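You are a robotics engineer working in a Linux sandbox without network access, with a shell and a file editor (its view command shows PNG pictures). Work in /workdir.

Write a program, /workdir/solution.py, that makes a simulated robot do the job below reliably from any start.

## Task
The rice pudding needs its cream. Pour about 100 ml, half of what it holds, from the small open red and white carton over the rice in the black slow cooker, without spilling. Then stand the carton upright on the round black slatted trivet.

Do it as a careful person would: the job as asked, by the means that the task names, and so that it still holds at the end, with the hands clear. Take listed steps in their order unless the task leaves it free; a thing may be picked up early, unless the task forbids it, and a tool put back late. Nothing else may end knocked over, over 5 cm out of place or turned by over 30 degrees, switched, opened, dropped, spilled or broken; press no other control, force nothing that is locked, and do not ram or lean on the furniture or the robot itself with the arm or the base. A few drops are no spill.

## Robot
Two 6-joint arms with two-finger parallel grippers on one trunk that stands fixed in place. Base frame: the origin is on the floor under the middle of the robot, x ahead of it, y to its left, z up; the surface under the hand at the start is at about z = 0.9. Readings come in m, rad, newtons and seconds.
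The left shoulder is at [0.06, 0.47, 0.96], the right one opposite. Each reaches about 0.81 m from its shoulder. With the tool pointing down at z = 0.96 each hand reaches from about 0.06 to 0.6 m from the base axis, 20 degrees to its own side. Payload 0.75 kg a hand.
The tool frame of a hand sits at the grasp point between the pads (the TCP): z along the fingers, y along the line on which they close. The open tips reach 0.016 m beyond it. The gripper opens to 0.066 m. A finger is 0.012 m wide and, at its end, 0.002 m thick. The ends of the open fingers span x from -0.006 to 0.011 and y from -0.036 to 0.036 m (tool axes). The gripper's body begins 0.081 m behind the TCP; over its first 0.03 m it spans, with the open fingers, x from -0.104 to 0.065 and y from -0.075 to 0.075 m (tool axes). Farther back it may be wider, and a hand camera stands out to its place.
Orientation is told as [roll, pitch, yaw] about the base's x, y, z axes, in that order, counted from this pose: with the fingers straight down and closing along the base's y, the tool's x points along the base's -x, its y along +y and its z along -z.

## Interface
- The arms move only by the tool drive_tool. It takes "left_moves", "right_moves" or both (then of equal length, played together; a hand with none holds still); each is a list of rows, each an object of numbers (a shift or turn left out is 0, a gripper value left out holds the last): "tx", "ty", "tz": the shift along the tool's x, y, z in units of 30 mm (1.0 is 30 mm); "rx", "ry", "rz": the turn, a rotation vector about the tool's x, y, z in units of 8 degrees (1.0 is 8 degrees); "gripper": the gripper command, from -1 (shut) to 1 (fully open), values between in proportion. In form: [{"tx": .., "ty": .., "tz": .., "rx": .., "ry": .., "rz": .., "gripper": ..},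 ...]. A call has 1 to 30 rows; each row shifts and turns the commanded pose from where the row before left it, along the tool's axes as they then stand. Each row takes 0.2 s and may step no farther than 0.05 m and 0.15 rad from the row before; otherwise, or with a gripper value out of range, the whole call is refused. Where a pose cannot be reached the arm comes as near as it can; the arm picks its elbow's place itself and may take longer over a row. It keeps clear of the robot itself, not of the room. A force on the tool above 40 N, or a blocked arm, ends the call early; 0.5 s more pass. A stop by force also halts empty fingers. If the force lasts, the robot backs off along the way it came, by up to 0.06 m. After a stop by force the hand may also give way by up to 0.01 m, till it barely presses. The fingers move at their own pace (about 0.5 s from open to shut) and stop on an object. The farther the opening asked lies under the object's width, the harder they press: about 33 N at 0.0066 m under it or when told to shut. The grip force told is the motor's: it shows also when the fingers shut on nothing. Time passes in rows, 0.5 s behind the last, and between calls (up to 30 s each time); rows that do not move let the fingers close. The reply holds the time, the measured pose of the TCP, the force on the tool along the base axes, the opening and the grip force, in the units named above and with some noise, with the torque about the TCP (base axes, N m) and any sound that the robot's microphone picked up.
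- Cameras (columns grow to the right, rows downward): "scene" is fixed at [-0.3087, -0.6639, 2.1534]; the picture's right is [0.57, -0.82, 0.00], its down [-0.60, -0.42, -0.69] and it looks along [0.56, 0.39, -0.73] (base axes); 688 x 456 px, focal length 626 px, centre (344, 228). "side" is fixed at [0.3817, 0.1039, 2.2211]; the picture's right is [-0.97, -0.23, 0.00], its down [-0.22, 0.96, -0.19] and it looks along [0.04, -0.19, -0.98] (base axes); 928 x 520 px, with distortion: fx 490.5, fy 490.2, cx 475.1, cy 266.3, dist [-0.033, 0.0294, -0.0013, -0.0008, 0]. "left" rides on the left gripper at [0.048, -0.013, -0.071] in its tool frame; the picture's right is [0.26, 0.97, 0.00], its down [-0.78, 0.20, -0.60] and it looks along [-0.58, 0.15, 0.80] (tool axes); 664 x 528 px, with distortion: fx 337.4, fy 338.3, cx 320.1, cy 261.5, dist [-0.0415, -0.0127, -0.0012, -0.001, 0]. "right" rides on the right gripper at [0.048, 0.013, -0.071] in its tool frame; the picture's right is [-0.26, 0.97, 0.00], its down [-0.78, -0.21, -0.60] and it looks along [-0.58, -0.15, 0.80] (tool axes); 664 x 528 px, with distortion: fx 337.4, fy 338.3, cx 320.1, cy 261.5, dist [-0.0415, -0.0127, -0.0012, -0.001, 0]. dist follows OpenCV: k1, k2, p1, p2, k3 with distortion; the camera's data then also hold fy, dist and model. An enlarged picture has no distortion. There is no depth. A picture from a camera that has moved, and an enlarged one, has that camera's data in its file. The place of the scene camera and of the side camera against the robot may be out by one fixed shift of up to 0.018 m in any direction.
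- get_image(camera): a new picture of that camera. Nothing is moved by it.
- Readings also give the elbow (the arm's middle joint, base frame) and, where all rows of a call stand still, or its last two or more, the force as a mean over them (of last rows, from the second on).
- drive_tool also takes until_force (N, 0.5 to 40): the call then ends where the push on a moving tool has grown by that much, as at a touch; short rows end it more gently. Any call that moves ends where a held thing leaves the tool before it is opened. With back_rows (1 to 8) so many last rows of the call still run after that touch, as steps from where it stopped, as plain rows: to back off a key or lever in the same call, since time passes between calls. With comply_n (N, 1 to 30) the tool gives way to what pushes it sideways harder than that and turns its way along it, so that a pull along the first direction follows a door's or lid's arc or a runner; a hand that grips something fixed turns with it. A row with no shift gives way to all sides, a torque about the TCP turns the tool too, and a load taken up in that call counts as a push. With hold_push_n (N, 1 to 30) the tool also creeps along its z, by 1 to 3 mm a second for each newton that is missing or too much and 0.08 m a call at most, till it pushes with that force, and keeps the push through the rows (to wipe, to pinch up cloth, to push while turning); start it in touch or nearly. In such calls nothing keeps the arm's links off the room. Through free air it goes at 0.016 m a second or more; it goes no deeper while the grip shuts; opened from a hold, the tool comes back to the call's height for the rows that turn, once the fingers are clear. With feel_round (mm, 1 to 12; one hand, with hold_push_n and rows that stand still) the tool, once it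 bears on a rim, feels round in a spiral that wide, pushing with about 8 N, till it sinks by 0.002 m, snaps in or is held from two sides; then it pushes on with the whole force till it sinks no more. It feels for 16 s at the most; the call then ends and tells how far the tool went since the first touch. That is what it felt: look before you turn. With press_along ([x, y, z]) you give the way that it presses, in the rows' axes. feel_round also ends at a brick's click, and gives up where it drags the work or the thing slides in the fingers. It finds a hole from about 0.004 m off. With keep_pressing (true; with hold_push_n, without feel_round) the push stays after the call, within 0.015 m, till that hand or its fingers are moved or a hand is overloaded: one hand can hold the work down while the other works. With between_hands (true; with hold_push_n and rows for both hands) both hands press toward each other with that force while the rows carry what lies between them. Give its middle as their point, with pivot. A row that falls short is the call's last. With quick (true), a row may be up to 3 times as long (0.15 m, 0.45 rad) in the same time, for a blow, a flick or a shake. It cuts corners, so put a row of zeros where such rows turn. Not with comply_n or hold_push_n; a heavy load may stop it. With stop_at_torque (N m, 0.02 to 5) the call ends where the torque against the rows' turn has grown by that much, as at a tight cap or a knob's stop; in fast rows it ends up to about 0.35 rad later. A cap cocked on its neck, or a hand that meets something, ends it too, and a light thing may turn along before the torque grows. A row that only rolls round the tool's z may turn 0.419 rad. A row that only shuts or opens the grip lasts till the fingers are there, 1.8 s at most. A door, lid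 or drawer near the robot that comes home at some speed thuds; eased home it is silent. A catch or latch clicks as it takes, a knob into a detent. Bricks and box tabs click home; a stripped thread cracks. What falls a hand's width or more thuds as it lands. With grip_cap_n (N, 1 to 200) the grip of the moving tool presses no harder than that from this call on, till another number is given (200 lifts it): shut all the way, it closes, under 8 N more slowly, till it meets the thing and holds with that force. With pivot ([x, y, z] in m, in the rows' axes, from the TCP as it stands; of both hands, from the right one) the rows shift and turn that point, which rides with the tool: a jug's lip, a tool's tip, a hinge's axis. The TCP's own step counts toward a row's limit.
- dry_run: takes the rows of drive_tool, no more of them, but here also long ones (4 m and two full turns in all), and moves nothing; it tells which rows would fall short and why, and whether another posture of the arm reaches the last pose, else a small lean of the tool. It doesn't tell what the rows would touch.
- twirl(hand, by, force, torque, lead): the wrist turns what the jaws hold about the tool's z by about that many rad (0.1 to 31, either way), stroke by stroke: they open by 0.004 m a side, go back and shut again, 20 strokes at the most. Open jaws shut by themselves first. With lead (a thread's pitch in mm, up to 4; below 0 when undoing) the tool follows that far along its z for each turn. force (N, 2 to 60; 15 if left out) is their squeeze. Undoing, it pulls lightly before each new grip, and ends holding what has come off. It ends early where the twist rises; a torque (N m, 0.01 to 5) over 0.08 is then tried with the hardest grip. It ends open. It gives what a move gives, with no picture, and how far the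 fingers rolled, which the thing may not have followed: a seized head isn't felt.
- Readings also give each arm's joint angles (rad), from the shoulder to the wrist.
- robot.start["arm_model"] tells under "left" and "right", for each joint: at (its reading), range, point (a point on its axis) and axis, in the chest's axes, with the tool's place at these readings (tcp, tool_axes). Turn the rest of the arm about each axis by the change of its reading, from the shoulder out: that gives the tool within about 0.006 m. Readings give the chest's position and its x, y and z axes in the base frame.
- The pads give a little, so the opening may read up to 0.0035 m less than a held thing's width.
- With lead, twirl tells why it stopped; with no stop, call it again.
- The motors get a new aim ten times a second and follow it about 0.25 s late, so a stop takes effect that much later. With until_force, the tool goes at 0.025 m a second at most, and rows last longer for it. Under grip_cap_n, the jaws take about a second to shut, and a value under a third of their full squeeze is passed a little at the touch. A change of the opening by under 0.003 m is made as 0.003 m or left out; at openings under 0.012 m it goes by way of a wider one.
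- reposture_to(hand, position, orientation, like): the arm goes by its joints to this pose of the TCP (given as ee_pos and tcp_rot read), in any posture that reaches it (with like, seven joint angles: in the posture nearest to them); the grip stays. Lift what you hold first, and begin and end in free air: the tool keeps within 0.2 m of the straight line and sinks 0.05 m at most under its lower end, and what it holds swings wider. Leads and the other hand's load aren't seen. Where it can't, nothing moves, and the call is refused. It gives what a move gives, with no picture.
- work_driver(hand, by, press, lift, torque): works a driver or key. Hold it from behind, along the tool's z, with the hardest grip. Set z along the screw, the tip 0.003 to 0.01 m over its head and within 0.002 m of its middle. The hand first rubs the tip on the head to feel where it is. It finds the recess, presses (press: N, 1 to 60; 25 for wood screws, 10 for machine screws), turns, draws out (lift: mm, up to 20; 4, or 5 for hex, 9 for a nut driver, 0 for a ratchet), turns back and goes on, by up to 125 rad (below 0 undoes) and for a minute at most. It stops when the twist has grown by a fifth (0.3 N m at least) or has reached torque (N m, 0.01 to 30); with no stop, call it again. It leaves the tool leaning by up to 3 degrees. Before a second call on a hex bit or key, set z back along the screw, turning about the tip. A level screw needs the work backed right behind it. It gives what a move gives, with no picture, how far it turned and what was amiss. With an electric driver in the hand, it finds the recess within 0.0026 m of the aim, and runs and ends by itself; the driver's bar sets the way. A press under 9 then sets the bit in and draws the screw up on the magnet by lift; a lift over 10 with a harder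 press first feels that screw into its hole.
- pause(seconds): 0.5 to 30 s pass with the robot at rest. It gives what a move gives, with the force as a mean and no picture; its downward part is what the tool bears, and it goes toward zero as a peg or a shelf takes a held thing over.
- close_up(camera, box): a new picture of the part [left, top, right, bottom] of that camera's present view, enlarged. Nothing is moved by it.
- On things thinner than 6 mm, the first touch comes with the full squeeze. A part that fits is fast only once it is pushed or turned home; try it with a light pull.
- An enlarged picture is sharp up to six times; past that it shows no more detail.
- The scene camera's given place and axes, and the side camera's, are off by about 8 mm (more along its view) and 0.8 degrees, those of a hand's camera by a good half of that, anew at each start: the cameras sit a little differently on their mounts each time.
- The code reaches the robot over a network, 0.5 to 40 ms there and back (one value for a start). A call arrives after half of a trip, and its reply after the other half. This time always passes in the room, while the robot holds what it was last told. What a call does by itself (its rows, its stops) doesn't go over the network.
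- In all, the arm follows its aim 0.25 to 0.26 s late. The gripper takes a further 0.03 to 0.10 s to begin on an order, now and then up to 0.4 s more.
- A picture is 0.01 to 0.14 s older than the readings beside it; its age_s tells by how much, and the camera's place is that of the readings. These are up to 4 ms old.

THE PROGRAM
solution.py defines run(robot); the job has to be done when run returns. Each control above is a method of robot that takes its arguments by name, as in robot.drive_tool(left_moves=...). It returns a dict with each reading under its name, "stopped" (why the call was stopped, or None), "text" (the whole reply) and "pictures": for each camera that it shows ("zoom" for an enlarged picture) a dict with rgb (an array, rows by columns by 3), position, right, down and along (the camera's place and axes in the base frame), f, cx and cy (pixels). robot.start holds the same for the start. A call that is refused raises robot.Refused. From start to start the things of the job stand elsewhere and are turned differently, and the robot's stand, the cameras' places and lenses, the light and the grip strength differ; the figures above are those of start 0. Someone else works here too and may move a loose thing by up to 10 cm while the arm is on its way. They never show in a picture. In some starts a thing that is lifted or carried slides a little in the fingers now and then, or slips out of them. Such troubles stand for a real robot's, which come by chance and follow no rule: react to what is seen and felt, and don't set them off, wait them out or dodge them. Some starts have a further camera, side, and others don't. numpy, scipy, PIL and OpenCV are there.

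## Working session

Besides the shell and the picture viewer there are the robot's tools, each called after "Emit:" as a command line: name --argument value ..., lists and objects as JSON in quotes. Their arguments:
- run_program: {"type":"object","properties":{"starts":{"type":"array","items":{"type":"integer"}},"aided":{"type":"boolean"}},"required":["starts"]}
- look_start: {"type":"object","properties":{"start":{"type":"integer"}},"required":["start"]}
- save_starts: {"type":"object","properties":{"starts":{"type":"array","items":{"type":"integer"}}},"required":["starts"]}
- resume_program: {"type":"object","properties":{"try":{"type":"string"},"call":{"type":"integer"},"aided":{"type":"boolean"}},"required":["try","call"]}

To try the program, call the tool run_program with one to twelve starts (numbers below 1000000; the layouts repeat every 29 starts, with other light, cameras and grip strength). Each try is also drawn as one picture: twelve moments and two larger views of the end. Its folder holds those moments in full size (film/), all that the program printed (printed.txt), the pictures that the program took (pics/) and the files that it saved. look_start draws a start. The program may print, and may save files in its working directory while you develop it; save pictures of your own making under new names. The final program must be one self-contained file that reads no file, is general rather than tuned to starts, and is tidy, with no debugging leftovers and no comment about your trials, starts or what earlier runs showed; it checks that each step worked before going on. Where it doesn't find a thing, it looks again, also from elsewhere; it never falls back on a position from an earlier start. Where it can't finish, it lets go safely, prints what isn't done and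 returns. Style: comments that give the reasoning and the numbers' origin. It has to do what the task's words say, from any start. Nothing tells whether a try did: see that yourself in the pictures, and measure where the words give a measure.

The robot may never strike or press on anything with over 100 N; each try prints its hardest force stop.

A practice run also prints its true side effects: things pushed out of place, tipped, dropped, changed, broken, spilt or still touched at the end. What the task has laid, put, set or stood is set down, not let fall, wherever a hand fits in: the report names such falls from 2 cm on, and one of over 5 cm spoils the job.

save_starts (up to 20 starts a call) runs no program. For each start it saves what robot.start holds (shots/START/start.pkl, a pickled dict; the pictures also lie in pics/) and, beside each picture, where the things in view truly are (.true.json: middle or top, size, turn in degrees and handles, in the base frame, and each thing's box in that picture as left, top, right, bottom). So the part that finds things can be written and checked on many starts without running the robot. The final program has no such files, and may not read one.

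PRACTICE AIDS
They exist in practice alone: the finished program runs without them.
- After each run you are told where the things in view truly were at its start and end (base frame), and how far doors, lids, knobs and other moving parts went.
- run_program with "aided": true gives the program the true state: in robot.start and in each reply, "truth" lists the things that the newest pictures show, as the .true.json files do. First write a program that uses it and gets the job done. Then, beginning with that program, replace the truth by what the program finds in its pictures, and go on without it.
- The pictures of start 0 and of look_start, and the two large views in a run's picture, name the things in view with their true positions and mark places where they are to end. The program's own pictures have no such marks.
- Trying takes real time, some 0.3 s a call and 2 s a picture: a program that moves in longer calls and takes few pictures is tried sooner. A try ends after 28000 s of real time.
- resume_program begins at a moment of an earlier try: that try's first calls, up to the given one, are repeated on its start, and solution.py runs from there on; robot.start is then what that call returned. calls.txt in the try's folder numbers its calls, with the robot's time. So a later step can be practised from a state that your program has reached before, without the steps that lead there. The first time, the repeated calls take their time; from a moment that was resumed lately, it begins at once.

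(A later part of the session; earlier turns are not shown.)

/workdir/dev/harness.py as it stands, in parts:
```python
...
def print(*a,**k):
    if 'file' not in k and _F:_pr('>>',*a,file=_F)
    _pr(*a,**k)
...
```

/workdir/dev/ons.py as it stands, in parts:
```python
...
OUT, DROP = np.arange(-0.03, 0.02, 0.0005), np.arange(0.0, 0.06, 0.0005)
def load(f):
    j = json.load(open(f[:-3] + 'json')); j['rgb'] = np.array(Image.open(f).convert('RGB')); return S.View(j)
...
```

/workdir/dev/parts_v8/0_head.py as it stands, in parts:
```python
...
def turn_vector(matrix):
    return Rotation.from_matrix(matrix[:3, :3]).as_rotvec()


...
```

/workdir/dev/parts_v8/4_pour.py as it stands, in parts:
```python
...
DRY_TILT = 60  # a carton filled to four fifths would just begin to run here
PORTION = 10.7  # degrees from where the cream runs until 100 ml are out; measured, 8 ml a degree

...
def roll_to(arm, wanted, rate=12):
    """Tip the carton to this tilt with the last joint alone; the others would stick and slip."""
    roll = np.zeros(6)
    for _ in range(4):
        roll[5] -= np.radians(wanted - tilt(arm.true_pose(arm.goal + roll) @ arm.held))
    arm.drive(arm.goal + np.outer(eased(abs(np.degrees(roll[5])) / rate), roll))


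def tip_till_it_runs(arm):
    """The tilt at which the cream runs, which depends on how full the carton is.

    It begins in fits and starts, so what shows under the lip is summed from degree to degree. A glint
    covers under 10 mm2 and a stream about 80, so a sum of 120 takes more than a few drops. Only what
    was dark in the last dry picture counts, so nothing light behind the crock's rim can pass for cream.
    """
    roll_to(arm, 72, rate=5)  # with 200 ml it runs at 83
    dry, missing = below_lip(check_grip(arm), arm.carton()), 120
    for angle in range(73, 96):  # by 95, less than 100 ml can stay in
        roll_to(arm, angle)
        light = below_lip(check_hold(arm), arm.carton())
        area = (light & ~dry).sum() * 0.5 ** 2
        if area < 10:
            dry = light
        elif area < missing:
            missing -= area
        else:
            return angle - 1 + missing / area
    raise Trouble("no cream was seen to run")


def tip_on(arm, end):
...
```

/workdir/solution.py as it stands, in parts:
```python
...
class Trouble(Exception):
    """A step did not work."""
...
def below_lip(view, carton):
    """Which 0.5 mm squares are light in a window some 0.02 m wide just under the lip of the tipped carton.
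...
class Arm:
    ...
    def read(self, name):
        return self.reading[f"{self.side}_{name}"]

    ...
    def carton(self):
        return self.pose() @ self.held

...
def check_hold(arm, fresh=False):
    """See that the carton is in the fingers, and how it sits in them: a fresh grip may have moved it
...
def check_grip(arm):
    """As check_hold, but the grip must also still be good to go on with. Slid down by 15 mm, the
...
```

View /workdir/dev/m_on52.png

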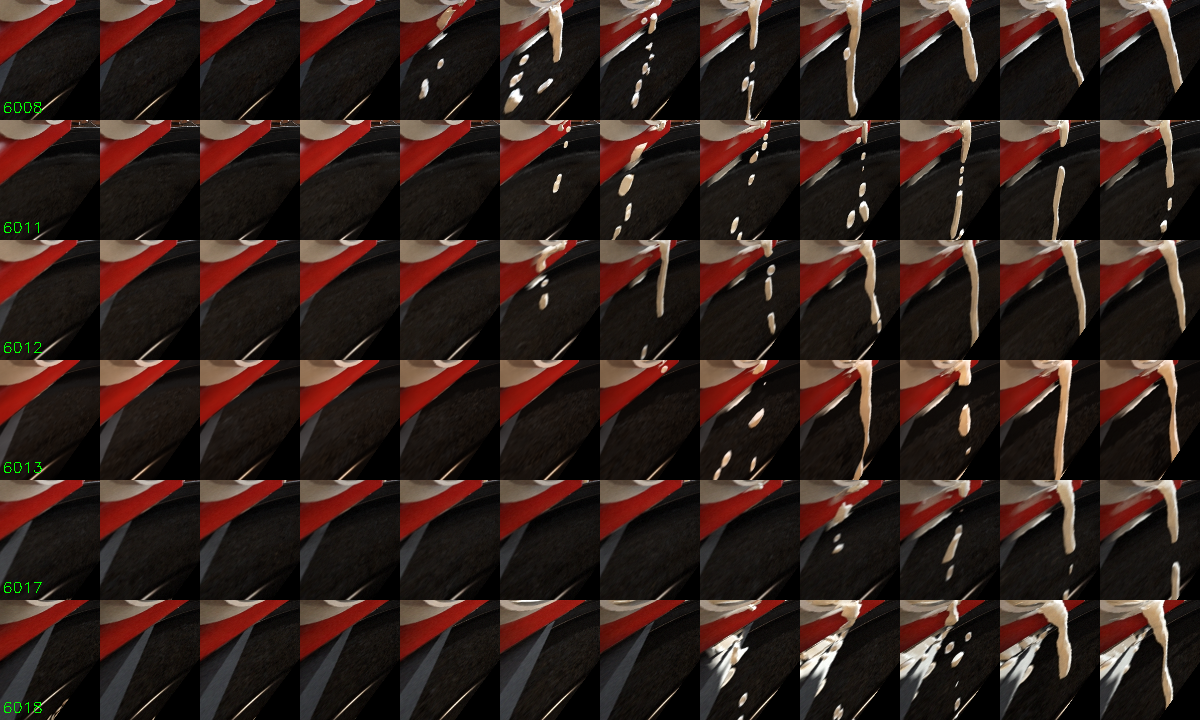

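```bash
cd /workdir && cat dev/ons2.py | head -30; ls runs/040_start2101; cat runs/040_start2101/printed.txt | head -30; ls runs | sed 's/_start.*//' | uniq -c | tr '\n' ' '
```

```text
import pickle, numpy as np, cv2, sys
res = pickle.load(open('ons.pkl', 'rb'))
REST = {'022_start2001':93,'022_start2002':91,'022_start2003':98,'022_start2004':97,'022_start2005':96,'022_start2006':97,'022_start2007':94,'022_start2008':96,'022_start2009':87,'022_start2010':83,'022_start2011':95,'022_start2012':100,'037_start2018':79,'037_start2023':87,
 '015_start1005':91,'015_start1010':98,'015_start1001':95,'015_start1008':92,'015_start1007':100,'015_start1011':92}
if __name__ == '__main__':
    rows = []
    for n, steps, q, P in res:
        if n not in REST: continue
        ims = [np.ascontiguousarray(P[k][..., ::-1]) for k in range(6, 14)]
        for im in ims: cv2.rectangle(im, (34, 14), (78, 54), (0, 160, 0), 1)
        row = np.hstack(ims); cv2.putText(row, f'{n[-4:]} began {60 + steps} rest {REST[n]}', (2, 115), 0, .4, (0, 255, 255), 1)
        rows.append(row)
    cv2.imwrite('m_patches.png', np.hstack([np.vstack(rows[:10]), np.vstack(rows[10:])]))
calls.txt
data.pkl
film
film.png
log.txt
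pics
printed.txt
solution.py
Done.
      1 003       1 004       1 005       1 006      12 007       3 008       8 009       6 010       4 011       4 012      12 013      12 014       6 015       4 016      12 017       3 018       4 019      12 020       4 021      12 022       1 023       1 024       1 025       1 026       1 027       1 028       1 029       1 030       1 031       1 032       1 033       1 034       1 035       1 036      12 037       1 038       1 039      10 040      10 044      12 045       1 046       1 047       1 048       1 049      12 050      12 051      12 052       1 053       1 054       1 055       1 056 
```

```bash
cd /workdir/dev && cat > ons5.py <<'E'
import pickle, glob, numpy as np, cv2
from ons import OUT, DROP, load, S
from ons2 import REST
res = pickle.load(open('ons.pkl','rb')) + pickle.load(open('ons52.pkl','rb'))
REST = dict(REST); REST.update({'051_start6008':101,'052_start6011':80,'052_start6018':106,'052_start6017':93})
def end_tilt(name):
    d='/workdir/runs/'+name
    calls=[l.split() for l in open(d+'/calls.txt') if l[0].isdigit()]; kinds=[c[3] for c in calls]
    p=kinds.index('pause'); i=p-1
    while kinds[i]=='get_image' and kinds[i-1]=='drive_tool' and float(calls[i][1])-float(calls[i-2][1])<2.6: i-=2
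    pics=sorted(f for f in glob.glob(d+'/pics/*.png') if not f.split('/')[-1].startswith('000'))
    n72=sum(k=='get_image' for k in kinds[:i+1])-1; ne=sum(k=='get_image' for k in kinds[:p+2])-1
    A=[load(pics[n]).axes for n in range(n72,ne+1)]
    return [np.degrees(np.linalg.norm(S.turn_vector(A[0].T@a))) for a in A]
def light(P,o0,o1,d0,d1,thr=90):
    return [cv2.morphologyEx((p[np.ix_((DROP>=d0-1e-9)&(DROP<d1-1e-9),(OUT>=o0-1e-9)&(OUT<o1-1e-9))][...,1]>thr).astype(np.uint8),cv2.MORPH_OPEN,np.ones((3,3)))>0 for p in P]
def areas(m,floor):
    dry,a=m[0],[0]
    for l in m[1:]:
        x=(l&~dry).sum()*.25
        if x<floor: dry,x=l,0
        a.append(x)
    return np.array(a)
def cross(a,A):
    c=np.cumsum(a); k=np.argmax(c>=A); return 72+k-1+(A-c[k-1])/(c[k]-c[k-1])
if __name__=='__main__':
    meas=[r for r in res if r[0] in REST]
    roll={r[0]:end_tilt(r[0]) for r in meas}
    pickle.dump(roll,open('roll.pkl','wb'))
    for n,s,q,P in meas:
        a=areas(light(P,-.013,.009,.007,.027),1e-9)
        print(n,s,'roll',round(roll[n][-1],1),'at15',round(roll[n][15],1),'rest',REST[n],a[6:].round().astype(int))
E
timeout 500 python ons5.py
```

```text
015_start1001 22 roll 24.5 at15 16.3 rest 95 [  0   0   0  10  51 126 101  88  37  93]
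015_start1005 23 roll 25.7 at15 16.7 rest 91 [  1   1   1   1   4  56  95 116  92  66]
015_start1007 21 roll 22.7 at15 16.4 rest 100 [ 0  0  0 30 46 58 53 96 91 56]
015_start1008 22 roll 24.3 at15 16.6 rest 92 [ 0  0  0 26 56 68 84 81 80 65]
015_start1010 19 roll 20.8 at15 16.3 rest 98 [  0  32  78  98  68  84 106 101  64  57]
015_start1011 21 roll 24.2 at15 16.9 rest 92 [  0   0   0  70  67  61  81  93 105  64]
022_start2001 22 roll 24.1 at15 16.2 rest 93 [ 1  1  1  1 41 60 76 59 78 60]
022_start2002 23 roll 24.6 at15 16.2 rest 91 [ 0  0  5 12 29 52 48 80 62 72]
022_start2003 21 roll 23.2 at15 16.9 rest 98 [  0   1   8  64  80  98  80  92 107 100]
022_start2004 22 roll 24.0 at15 16.4 rest 97 [  0   0   0  66  47  91  73  90  94 104]
022_start2005 21 roll 23.2 at15 16.4 rest 96 [ 1  1  1 31 54 66 82 66 67 83]
022_start2006 22 roll 24.1 at15 16.5 rest 97 [ 1  1  1  1 68 43 42 83 62 81]
022_start2007 22 roll 24.2 at15 16.6 rest 94 [ 0  0  0  0 38 74 85 74 61 72]
022_start2008 21 roll 23.2 at15 16.4 rest 96 [  1   1   1  36  60  77  66  82 110  82]
022_start2009 23 roll 26.3 at15 17.1 rest 87 [  0   0   0   0  11 105 136 107  86 118]
022_start2010 23 roll 25.6 at15 16.7 rest 83 [ 1  1  1 56 28 62 66 77 90 87]
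022_start2011 22 roll 24.5 at15 16.2 rest 95 [ 0  0  0  9 44 71 63 74 71 58]
022_start2012 21 roll 22.8 at15 16.3 rest 100 [  0   0  15  38  57  72 102  73  65  71]
037_start2018 24 roll 26.8 at15 17.3 rest 79 [ 0  0  0  0 38 18 79 84 83 72]
037_start2023 24 roll 25.5 at15 16.2 rest 87 [ 0  0  0  6 18 43 84 38 52 93]
051_start6008 20 roll 22.3 at15 16.9 rest 101 [  0   0  50 140  52  74 112 128 104 142]
052_start6011 25 roll 27.2 at15 16.1 rest 80 [ 0  0  0  6 37 33 23 52 34 71]
052_start6017 25 roll 26.8 at15 16.3 rest 93 [  0   0   0   0   0   1  64  38 135 118]
052_start6018 23 roll 25.9 at15 17.1 rest 106 [  0   0   0   0   0  41  86  95 168 154]
```

```bash
cd /workdir/dev && cat > ons6.py <<'E'
from ons5 import *
roll=pickle.load(open('roll.pkl','rb'))
meas=[r for r in res if r[0] in REST and r[0]!='052_start6018']
K=1.09
ideal=np.array([72+roll[r[0]][-1]/K-(96-REST[r[0]])/8 for r in meas])
def at(r,e): return 72+np.interp(e-72,np.arange(len(roll[r[0]])),roll[r[0]])/K
def report(name,est):
    e=(np.array([at(r,x) for r,x in zip(meas,est)])-ideal)*8; d=e-np.median(e)
    print(f'{name:40s} sd {e.std():.1f} range {d.min():+.0f}..{d.max():+.0f} portion {-np.median(e)/8:.2f} | last3', d[-3:].round())
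report('fixed',[82]*len(meas))
for win in ((-.013,.009,.007,.027),(-.02,.012,.007,.04),(-.02,.012,.007,.05)):
    M=[light(r[3],*win) for r in meas]
    for floor in (3,5,10):
        A=[areas(m,floor) for m in M]
        for thr in (10,20,40,60,80,120,160): report(f'{win[3]} floor {floor} cum {thr}',[cross(a,thr) for a in A])
        if win[3]==.027:
            for lo,hi,thr in ((40,1000,120),(50,1000,120),(50,80,120),(60,60,120)):
                report(f'{win[3]} floor {floor} clip {lo},{hi} cum {thr}',[cross(np.where(a>0,np.clip(a,lo,hi),0),thr) for a in A])
E
timeout 500 python ons6.py
```

```text
fixed                                    sd 7.5 range -20..+24 portion 11.90 | last3 [  6.  -6. -20.]
0.027 floor 3 cum 10                     sd 3.1 range -7..+4 portion 13.10 | last3 [-7. -4. -1.]
0.027 floor 3 cum 20                     sd 3.2 range -9..+2 portion 12.75 | last3 [-9. -4. -2.]
0.027 floor 3 cum 40                     sd 3.5 range -10..+3 portion 12.32 | last3 [-10.  -3.  -3.]
0.027 floor 3 cum 60                     sd 4.1 range -11..+8 portion 11.99 | last3 [-11.  -1.  -3.]
0.027 floor 3 cum 80                     sd 4.3 range -12..+8 portion 11.64 | last3 [-12.   1.  -2.]
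0.027 floor 3 cum 120                    sd 5.0 range -14..+8 portion 10.98 | last3 [-14.   4.  -1.]
0.027 floor 3 cum 160                    sd 5.8 range -15..+8 portion 10.37 | last3 [-15.   5.  -3.]
0.027 floor 3 clip 40,1000 cum 120       sd 4.7 range -11..+8 portion 11.29 | last3 [-11.  -3.   1.]
0.027 floor 3 clip 50,1000 cum 120       sd 4.7 range -9..+8 portion 11.63 | last3 [-9. -5.  3.]
0.027 floor 3 clip 50,80 cum 120         sd 4.3 range -6..+8 portion 11.63 | last3 [-4. -5.  3.]
0.027 floor 3 clip 60,60 cum 120         sd 4.7 range -9..+8 portion 11.69 | last3 [-2. -7.  3.]
0.027 floor 5 cum 10                     sd 3.1 range -7..+4 portion 13.10 | last3 [-7. -4. -1.]
0.027 floor 5 cum 20                     sd 3.2 range -9..+2 portion 12.75 | last3 [-9. -4. -2.]
0.027 floor 5 cum 40                     sd 3.5 range -10..+3 portion 12.32 | last3 [-10.  -3.  -3.]
0.027 floor 5 cum 60                     sd 4.1 range -11..+8 portion 11.99 | last3 [-11.  -1.  -3.]
0.027 floor 5 cum 80                     sd 4.3 range -12..+8 portion 11.64 | last3 [-12.   1.  -2.]
0.027 floor 5 cum 120                    sd 5.0 range -14..+8 portion 10.98 | last3 [-14.   4.  -1.]
0.027 floor 5 cum 160                    sd 5.8 range -15..+8 portion 10.37 | last3 [-15.   5.  -3.]
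0.027 floor 5 clip 40,1000 cum 120       sd 4.7 range -11..+8 portion 11.29 | last3 [-11.  -3.   1.]
0.027 floor 5 clip 50,1000 cum 120       sd 4.7 range -9..+8 portion 11.63 | last3 [-9. -5.  3.]
0.027 floor 5 clip 50,80 cum 120         sd 4.3 range -6..+8 portion 11.63 | last3 [-4. -5.  3.]
0.027 floor 5 clip 60,60 cum 120         sd 4.7 range -9..+8 portion 11.69 | last3 [-2. -7.  3.]
0.027 floor 10 cum 10                    sd 3.1 range -8..+3 portion 13.02 | last3 [-8. -4. -1.]
0.027 floor 10 cum 20                    sd 3.3 range -9..+3 portion 12.70 | last3 [-9. -4. -2.]
0.027 floor 10 cum 40                    sd 3.7 range -10..+4 portion 12.28 | last3 [-10.  -2.  -3.]
0.027 floor 10 cum 60                    sd 4.3 range -12..+8 portion 11.88 | last3 [-12.   0.  -4.]
0.027 floor 10 cum 80                    sd 4.5 range -12..+8 portion 11.59 | last3 [-12.   3.  -2.]
0.027 floor 10 cum 120                   sd 5.1 range -14..+8 portion 10.98 | last3 [-14.   5.  -1.]
0.027 floor 10 cum 160                   sd 6.1 range -16..+9 portion 10.29 | last3 [-16.   9.  -4.]
0.027 floor 10 clip 40,1000 cum 120      sd 4.6 range -12..+7 portion 11.18 | last3 [-12.   2.  -0.]
0.027 floor 10 clip 50,1000 cum 120      sd 4.2 range -11..+5 portion 11.30 | last3 [-11.  -1.   0.]
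0.027 floor 10 clip 50,80 cum 120        sd 3.6 range -7..+5 portion 11.30 | last3 [-7. -1.  0.]
0.027 floor 10 clip 60,60 cum 120        sd 3.7 range -9..+4 portion 11.25 | last3 [-6. -4. -1.]
0.04 floor 3 cum 10                      sd 3.9 range -10..+4 portion 13.19 | last3 [ -7. -10.  -0.]
0.04 floor 3 cum 20                      sd 3.8 range -9..+4 portion 12.94 | last3 [-8. -9. -1.]
0.04 floor 3 cum 40                      sd 4.2 range -9..+4 portion 12.55 | last3 [-9. -9. -2.]
0.04 floor 3 cum 60                      sd 4.6 range -9..+9 portion 12.33 | last3 [-9. -9. -2.]
0.04 floor 3 cum 80                      sd 4.8 range -10..+11 portion 12.11 | last3 [-10.  -9.  -2.]
0.04 floor 3 cum 120                     sd 5.2 range -11..+11 portion 11.73 | last3 [-11.  -8.  -3.]
0.04 floor 3 cum 160                     sd 5.5 range -12..+12 portion 11.26 | last3 [-12.  -8.  -4.]
0.04 floor 5 cum 10                      sd 3.9 range -10..+4 portion 13.19 | last3 [ -7. -10.  -0.]
0.04 floor 5 cum 20                      sd 3.8 range -9..+4 portion 12.94 | last3 [-8. -9. -1.]
0.04 floor 5 cum 40                      sd 4.2 range -9..+4 portion 12.55 | last3 [-9. -9. -2.]
0.04 floor 5 cum 60                      sd 4.6 range -9..+9 portion 12.33 | last3 [-9. -9. -2.]
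0.04 floor 5 cum 80                      sd 4.8 range -10..+11 portion 12.11 | last3 [-10.  -9.  -2.]
0.04 floor 5 cum 120                     sd 5.2 range -11..+11 portion 11.73 | last3 [-11.  -8.  -3.]
0.04 floor 5 cum 160                     sd 5.5 range -12..+12 portion 11.26 | last3 [-12.  -8.  -4.]
0.04 floor 10 cum 10                     sd 4.0 range -10..+4 portion 13.14 | last3 [ -7. -10.  -1.]
0.04 floor 10 cum 20                     sd 3.8 range -10..+3 portion 12.89 | last3 [ -8. -10.  -2.]
0.04 floor 10 cum 40                     sd 4.2 range -9..+4 portion 12.54 | last3 [-9. -9. -3.]
0.04 floor 10 cum 60                     sd 4.7 range -9..+9 portion 12.33 | last3 [-9. -9. -2.]
0.04 floor 10 cum 80                     sd 4.8 range -10..+11 portion 12.11 | last3 [-10.  -9.  -2.]
0.04 floor 10 cum 120                    sd 5.2 range -11..+11 portion 11.73 | last3 [-11.  -8.  -3.]
0.04 floor 10 cum 160                    sd 5.5 range -13..+11 portion 11.19 | last3 [-13.  -9.  -5.]
0.05 floor 3 cum 10                      sd 3.9 range -10..+4 portion 13.21 | last3 [ -7. -10.   0.]
0.05 floor 3 cum 20                      sd 3.7 range -9..+4 portion 12.98 | last3 [-8. -9. -1.]
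0.05 floor 3 cum 40                      sd 4.2 range -10..+4 portion 12.56 | last3 [-10.  -9.  -2.]
0.05 floor 3 cum 60                      sd 4.4 range -11..+5 portion 12.33 | last3 [-11.  -9.  -2.]
0.05 floor 3 cum 80                      sd 4.6 range -11..+7 portion 12.17 | last3 [-11.  -9.  -2.]
0.05 floor 3 cum 120                     sd 5.2 range -11..+10 portion 11.87 | last3 [-11.  -8.  -2.]
0.05 floor 3 cum 160                     sd 5.5 range -13..+10 portion 11.40 | last3 [-13.  -9.  -3.]
0.05 floor 5 cum 10                      sd 3.9 range -10..+4 portion 13.21 | last3 [ -7. -10.   0.]
0.05 floor 5 cum 20                      sd 3.7 range -9..+4 portion 12.98 | last3 [-8. -9. -1.]
0.05 floor 5 cum 40                      sd 4.2 range -10..+4 portion 12.56 | last3 [-10.  -9.  -2.]
0.05 floor 5 cum 60                      sd 4.4 range -11..+5 portion 12.33 | last3 [-11.  -9.  -2.]
0.05 floor 5 cum 80                      sd 4.6 range -11..+7 portion 12.17 | last3 [-11.  -9.  -2.]
0.05 floor 5 cum 120                     sd 5.2 range -11..+10 portion 11.87 | last3 [-11.  -8.  -2.]
0.05 floor 5 cum 160                     sd 5.5 range -13..+10 portion 11.40 | last3 [-13.  -9.  -3.]
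0.05 floor 10 cum 10                     sd 4.0 range -10..+4 portion 13.21 | last3 [ -7. -10.   0.]
0.05 floor 10 cum 20                     sd 3.8 range -9..+4 portion 12.94 | last3 [-8. -9. -1.]
0.05 floor 10 cum 40                     sd 4.3 range -10..+4 portion 12.56 | last3 [-10.  -9.  -2.]
0.05 floor 10 cum 60                     sd 4.4 range -11..+5 portion 12.33 | last3 [-11.  -9.  -2.]
0.05 floor 10 cum 80                     sd 4.7 range -11..+7 portion 12.17 | last3 [-11.  -9.  -2.]
0.05 floor 10 cum 120                    sd 5.2 range -11..+10 portion 11.87 | last3 [-11.  -8.  -2.]
0.05 floor 10 cum 160                    sd 5.5 range -13..+10 portion 11.39 | last3 [-13.  -9.  -4.]
```

```bash
cd /workdir/dev && cat > ons7.py <<'E'
from ons5 import *
roll=pickle.load(open('roll.pkl','rb'))
meas=[r for r in res if r[0] in REST and r[0]!='052_start6018']
K={r[0]:np.polyfit(np.arange(1,8),roll[r[0]][1:8],1) for r in meas}
def nominal(n,x): k,b=K[n]; return 72+(x-b)/k
for r in meas: print(r[0],r[1],K[r[0]].round(2),'end',round(nominal(r[0],roll[r[0]][-1]),1),'v4 says',60+r[1]+11.8,'rest',REST[r[0]])
end=np.array([60+r[1]+11.8 if r[0][:3]<'040' else nominal(r[0],roll[r[0]][-1]) for r in meas])
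ideal=end-(96-np.array([REST[r[0]] for r in meas]))/8
def report(name,est):
    e=(np.array(est)-ideal)*8; d=e-np.median(e)
    print(f'{name:40s} sd {e.std():.1f} range {d.min():+.0f}..{d.max():+.0f} portion {-np.median(e)/8:.2f} | last3', d[-3:].round())
report('fixed',[82]*len(meas))
for win in ((-.013,.009,.007,.027),(-.02,.012,.007,.04)):
    M=[light(r[3],*win) for r in meas]
    for floor in (10,):
        A=[areas(m,floor) for m in M]
        for thr in (10,20,40,60,80,120,160): report(f'{win[3]} floor {floor} cum {thr}',[cross(a,thr) for a in A])
        for lo,hi,thr in ((40,1000,120),(50,1000,120),(50,80,120),(60,60,120)):
            report(f'{win[3]} floor {floor} clip {lo},{hi} cum {thr}',[cross(np.where(a>0,np.clip(a,lo,hi),0),thr) for a in A])
E
timeout 500 python ons7.py
```

```text
015_start1001 22 [ 1.09 -0.01] end 94.6 v4 says 93.8 rest 95
015_start1005 23 [1.08 0.02] end 95.9 v4 says 94.8 rest 91
015_start1007 21 [ 1.12 -0.35] end 92.5 v4 says 92.8 rest 100
015_start1008 22 [ 1.14 -0.18] end 93.4 v4 says 93.8 rest 92
015_start1010 19 [ 1.13 -0.23] end 90.7 v4 says 90.8 rest 98
015_start1011 21 [ 1.16 -0.34] end 93.3 v4 says 92.8 rest 92
022_start2001 22 [1.03 0.05] end 95.5 v4 says 93.8 rest 93
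022_start2002 23 [ 1.13 -0.23] end 93.9 v4 says 94.8 rest 91
022_start2003 21 [1.1  0.32] end 92.7 v4 says 92.8 rest 98
022_start2004 22 [1.08 0.27] end 93.9 v4 says 93.8 rest 97
022_start2005 21 [1.06 0.2 ] end 93.6 v4 says 92.8 rest 96
022_start2006 22 [1.1  0.28] end 93.7 v4 says 93.8 rest 97
022_start2007 22 [1.1  0.07] end 94.0 v4 says 93.8 rest 94
022_start2008 21 [ 1.1 -0.1] end 93.1 v4 says 92.8 rest 96
022_start2009 23 [1.13 0.06] end 95.3 v4 says 94.8 rest 87
022_start2010 23 [1.08 0.31] end 95.5 v4 says 94.8 rest 83
022_start2011 22 [1.06 0.23] end 94.8 v4 says 93.8 rest 95
022_start2012 21 [ 1.12 -0.3 ] end 92.7 v4 says 92.8 rest 100
037_start2018 24 [1.16 0.07] end 95.1 v4 says 95.8 rest 79
037_start2023 24 [1.09 0.07] end 95.3 v4 says 95.8 rest 87
051_start6008 20 [ 1.1  -0.22] end 92.4 v4 says 91.8 rest 101
052_start6011 25 [1.11 0.02] end 96.5 v4 says 96.8 rest 80
052_start6017 25 [ 1.08 -0.08] end 96.9 v4 says 96.8 rest 93
fixed                                    sd 7.8 range -24..+20 portion 11.55 | last3 [  4.  -8. -24.]
0.027 floor 10 cum 10                    sd 4.4 range -9..+8 portion 12.78 | last3 [-9. -4. -5.]
0.027 floor 10 cum 20                    sd 4.3 range -9..+7 portion 12.52 | last3 [-9. -3. -5.]
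0.027 floor 10 cum 40                    sd 4.3 range -10..+5 portion 12.07 | last3 [-9. -3. -6.]
0.027 floor 10 cum 60                    sd 4.6 range -11..+9 portion 11.69 | last3 [-10.  -0.  -7.]
0.027 floor 10 cum 80                    sd 4.5 range -13..+7 portion 11.28 | last3 [-13.   3.  -6.]
0.027 floor 10 cum 120                   sd 4.8 range -15..+6 portion 10.62 | last3 [-15.   6.  -6.]
0.027 floor 10 cum 160                   sd 5.8 range -18..+10 portion 9.99 | last3 [-18.  10.  -9.]
0.027 floor 10 clip 40,1000 cum 120      sd 4.6 range -14..+5 portion 10.77 | last3 [-14.   2.  -5.]
0.027 floor 10 clip 50,1000 cum 120      sd 4.5 range -12..+6 portion 11.01 | last3 [-12.  -1.  -4.]
0.027 floor 10 clip 50,80 cum 120        sd 4.2 range -10..+5 portion 10.96 | last3 [-10.  -1.  -4.]
0.027 floor 10 clip 60,60 cum 120        sd 4.8 range -10..+7 portion 11.05 | last3 [-8. -4. -4.]
0.04 floor 10 cum 10                     sd 5.7 range -14..+7 portion 12.83 | last3 [ -9. -11.  -5.]
0.04 floor 10 cum 20                     sd 5.4 range -12..+8 portion 12.60 | last3 [ -9. -10.  -5.]
0.04 floor 10 cum 40                     sd 5.5 range -13..+6 portion 12.18 | last3 [-10. -10.  -7.]
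0.04 floor 10 cum 60                     sd 5.8 range -12..+9 portion 11.93 | last3 [-10. -10.  -7.]
0.04 floor 10 cum 80                     sd 5.8 range -12..+9 portion 11.67 | last3 [-11. -11.  -7.]
0.04 floor 10 cum 120                    sd 5.8 range -12..+10 portion 11.35 | last3 [-12. -10.  -7.]
0.04 floor 10 cum 160                    sd 5.8 range -15..+8 portion 10.79 | last3 [-15. -11.  -9.]
0.04 floor 10 clip 40,1000 cum 120       sd 6.0 range -11..+9 portion 11.44 | last3 [-11. -10.  -7.]
0.04 floor 10 clip 50,1000 cum 120       sd 6.0 range -12..+8 portion 11.48 | last3 [-11. -11.  -6.]
0.04 floor 10 clip 50,80 cum 120         sd 5.9 range -13..+8 portion 11.37 | last3 [ -8. -10.  -5.]
0.04 floor 10 clip 60,60 cum 120         sd 6.4 range -17..+7 portion 11.05 | last3 [ -8. -12.  -4.]
```

```bash
cd /workdir && cat dev/mk2.sh; ls dev/parts; cat dev/dump.py; diff <(sed -n '/^def run/,$p' runs/040_start2101/solution.py) <(sed -n '/^def run/,$p' dev/final_v8.py) | head -120
```

```text
# usage: mk2.sh [extra.py ...]  -> solution.py with harness;  mk2.sh final -> clean
cd /workdir/dev
if [ "$1" = final ]; then cat parts/*.py > ../solution.py; else cat parts/*.py "$@" harness.py > ../solution.py; fi
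0_head.py
1_vision.py
2_arm.py
3_steps.py
4_pour.py
5_run.py


def _dump(self):
    arm = self.right
    arm.move(frame(np.r_[arm.pose()[:2, 3], 1.15], arm.pose()[:3, :3]), hand([0.42, -0.22, 1.17], 55, 15, 60))
    for t in (80, 100, 130, 155):
        roll_to(arm, t, rate=6)
    arm.reading = arm.robot.pause(seconds=20)
    roll_to(arm, 60)
Job.stand_on_trivet = _dump
18,99d17
< 
< 
< def _dump(self):
<     arm = self.right
<     arm.move(frame(np.r_[arm.pose()[:2, 3], 1.15], arm.pose()[:3, :3]), hand([0.42, -0.22, 1.17], 55, 15, 60))
<     for t in (80, 100, 130, 155):
<         roll_to(arm, t, rate=6)
<     arm.reading = arm.robot.pause(seconds=20)
<     roll_to(arm, 60)
< Job.stand_on_trivet = _dump
< 
< 
< # ---- practice harness
< import pickle as _pk, traceback as _tb, sys as _sys
< _run=run;_LOG=[];_F=None;_ROB=None
< np.set_printoptions(suppress=True,linewidth=200)
< def log(*a):print(*a,file=_F,flush=True)
< def _truth():return _ROB.T.get('heavy cream carton')
< class _Rob:
<     def __init__(s,r):s._r=r;s.start=r.start;s.Refused=getattr(r,'Refused',Exception);s.n=0;s.T={};s.t=0
<     def __getattr__(s,n):
<         def f(**k):
<             r=getattr(s._r,n)(**k);s.n+=1;s.T.update({t['name']:t for t in r.get('truth') or []});s.t=r.get('time',s.t)
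<             _LOG.append(('call',s.n,n,k,{a:b for a,b in r.items() if a not in('text','pictures')}))
<             if r.get('stopped') or 'sound' in r.get('text','') or 'short' in r.get('text',''):log('   !!',s.n,r.get('stopped'),[l for l in r['text'].split('\n') if 'sound' in l or 'short' in l])
<             return r
<         return f
< _drive=Arm.drive
< def _d(s,path):
<     try:_drive(s,path)
<     finally:
<         g=s.true_pose(path[-1]);p=s.pose()
<         log(f'{_ROB.n:3d} t{_ROB.t:6.1f} {s.side[0]} n{len(path):2d} goal',g[:3,3].round(3),'err',((p-g)[:3,3]*1000).round(),np.degrees(turn_vector(p@np.linalg.inv(g))).round(1),'q',s.goal.round(2),'F',round(float(np.linalg.norm(s.read('ft_force')))),'w',s.read('grip_width'),s.read('grasp_force'))
< Arm.drive=_d
< _fit=fit_carton;_Q=[]
< def fit_carton(*a,**k):
<     r=_fit(*a,**k);_Q.append(r[1]);return r
< _cl=climb;_CL=[0]
< def climb(*a,**k):
<     r=_cl(*a,**k);_CL[:]=[r[1]];return r
< _ch=check_hold
< def check_hold(arm,*a,**k):
<     _Q.clear();r=_ch(arm,*a,**k);c=arm.pose()@arm.held;t=_truth();g=np.linalg.inv(arm.held)
<     log(f'{_ROB.n:3d}    hold q{_CL[-1]:.2f} tcp',(g[:3,3]*1000).round(1),'pitch %.1f'%np.degrees(np.arcsin(-g[2,2])),'side %.1f'%np.degrees(g[2,1]),'tilt %.1f'%tilt(c),'foot',c[:3,3].round(3),('TRUE',t['tilt'],((carried(c,UP*.0665)-t['centre'])*1000).round()) if t else '')
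<     _LOG.append(('hold',_ROB.n,arm.side,arm.held,arm.pose(),arm.camera_shift,arm.offsets,arm.joints(),_ROB.t));return r
< _sc=sight_carton
< def sight_carton(arm,*a,**k):
<     _Q.clear();c=_sc(arm,*a,**k);t=_truth()
<     log(f'{_ROB.n:3d}    sight q{max(_Q+[0]):.2f}',None if c is None else (c[:3,3].round(4),round(heading(c[:3,0]),1),round(tilt(c),1)),'off',np.degrees(arm.offsets).round(1),'cam',(arm.camera_shift*1000).round(1));return c
< def _wrap(n):
<     f=globals()[n]
<     def g(*a,**k):
<         r=f(*a,**k);log('      ',n,None if r is None else np.round(r,3));return r
<     globals()[n]=g
< for _n in('find_rice','rice_share','place_on','tip_till_it_runs'):_wrap(_n)
< _bl=below_lip
< def below_lip(*a):
<     r=_bl(*a);log('       wet',r.sum()/4);return r
< _bo=best_of;_SC=[]
< def best_of(*a):
<     r=_bo(*a);_SC.append(r[1]);return r
< _ft=find_trivet
< def find_trivet(*a,**k):
<     r=_ft(*a,**k);log('       find_trivet %.2f x %.2f'%(_SC[-1],_CL[-1]),None if r is None else r.round(3));return r
< _w=Job.watch
< def _watch(s,*a):
<     _Q.clear();r=_w(s,*a);h=s.handle;log(f'{_ROB.n:3d}    watch q{max(_Q):.2f}',r[0].round(3),'to trivet',((s.trivet-r[0])[:2]*1000).round(),r[1],'handle',len(h),h[h[:,0].argmin()].round(3) if len(h) else '');return r
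< Job.watch=_watch
< _fr=find_rice
< def find_rice(*a,**k):
<     r=_fr(*a,**k);log('       ricescore %.2f'%_SC[-1]);return r
< _pr=print
< def print(*a,**k):
<     if 'file' not in k and _F:_pr('>>',*a,file=_F)
<     _pr(*a,**k)
< def run(robot):
<     global _F,_ROB
<     _F=open('log.txt','w');_ROB=_Rob(robot)
<     try:_run(_ROB)
<     except Exception:
<         log(_tb.format_exc());print(_tb.format_exc()[-300:])
<     _pk.dump((robot.start,_LOG),open('data.pkl','wb'))
```

```bash
cd /workdir/dev && python - <<'E'
p='parts/4_pour.py'; s=open(p).read()
old=s[s.index('    It begins in fits and starts'):s.index('    raise Trouble("no cream was seen to run")')]
new='''    It begins in fits and starts, so what shows under the lip is summed from degree to degree. A glint
    covers under 10 mm2. Anything larger counts as a thin to a full stream, 50 to 80 mm2, since a picture
    may catch a gap or a gush; a sum of 120 then takes two or three sightings. Only what was dark in the
    last dry picture counts, so nothing light behind the crock's rim can pass for cream.
    """
    roll_to(arm, 72, rate=5)  # with 200 ml it runs at 83
    dry, missing = below_lip(check_grip(arm), arm.carton()), 120
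    for angle in range(73, 96):  # by 95, less than 100 ml can stay in
        roll_to(arm, angle)
        light = below_lip(check_hold(arm), arm.carton())
        area = (light & ~dry).sum() * 0.5 ** 2
        if area < 10:
            dry = light
            continue
        stream = np.clip(area, 50, 80)
        if stream >= missing:
            return angle - 1 + missing / stream
        missing -= stream
'''
s=s.replace(old,new).replace('PORTION = 10.7 ','PORTION = 11.0 ')
open(p,'w').write(s)
E
sh mk2.sh final && diff final_v8.py ../solution.py; cp ../solution.py final_v9.py; cp -r parts parts_v9; awk 'length>120' final_v9.py | wc -l
sh mk2.sh dump.py; python -m py_compile ../solution.py && echo ok
```

```text
831c831
< PORTION = 10.7  # degrees from where the cream runs until 100 ml are out; measured, 8 ml a degree
---
> PORTION = 11.0  # degrees from where the cream runs until 100 ml are out; measured, 8 ml a degree
866,867c866,868
<     covers under 10 mm2 and a stream about 80, so a sum of 120 takes more than a few drops. Only what
<     was dark in the last dry picture counts, so nothing light behind the crock's rim can pass for cream.
---
>     covers under 10 mm2. Anything larger counts as a thin to a full stream, 50 to 80 mm2, since a picture
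>     may catch a gap or a gush; a sum of 120 then takes two or three sightings. Only what was dark in the
>     last dry picture counts, so nothing light behind the crock's rim can pass for cream.
877,880c878,882
<         elif area < missing:
<             missing -= area
<         else:
<             return angle - 1 + missing / area
---
>             continue
>         stream = np.clip(area, 50, 80)
>         if stream >= missing:
>             return angle - 1 + missing / stream
>         missing -= stream
0
ok
```

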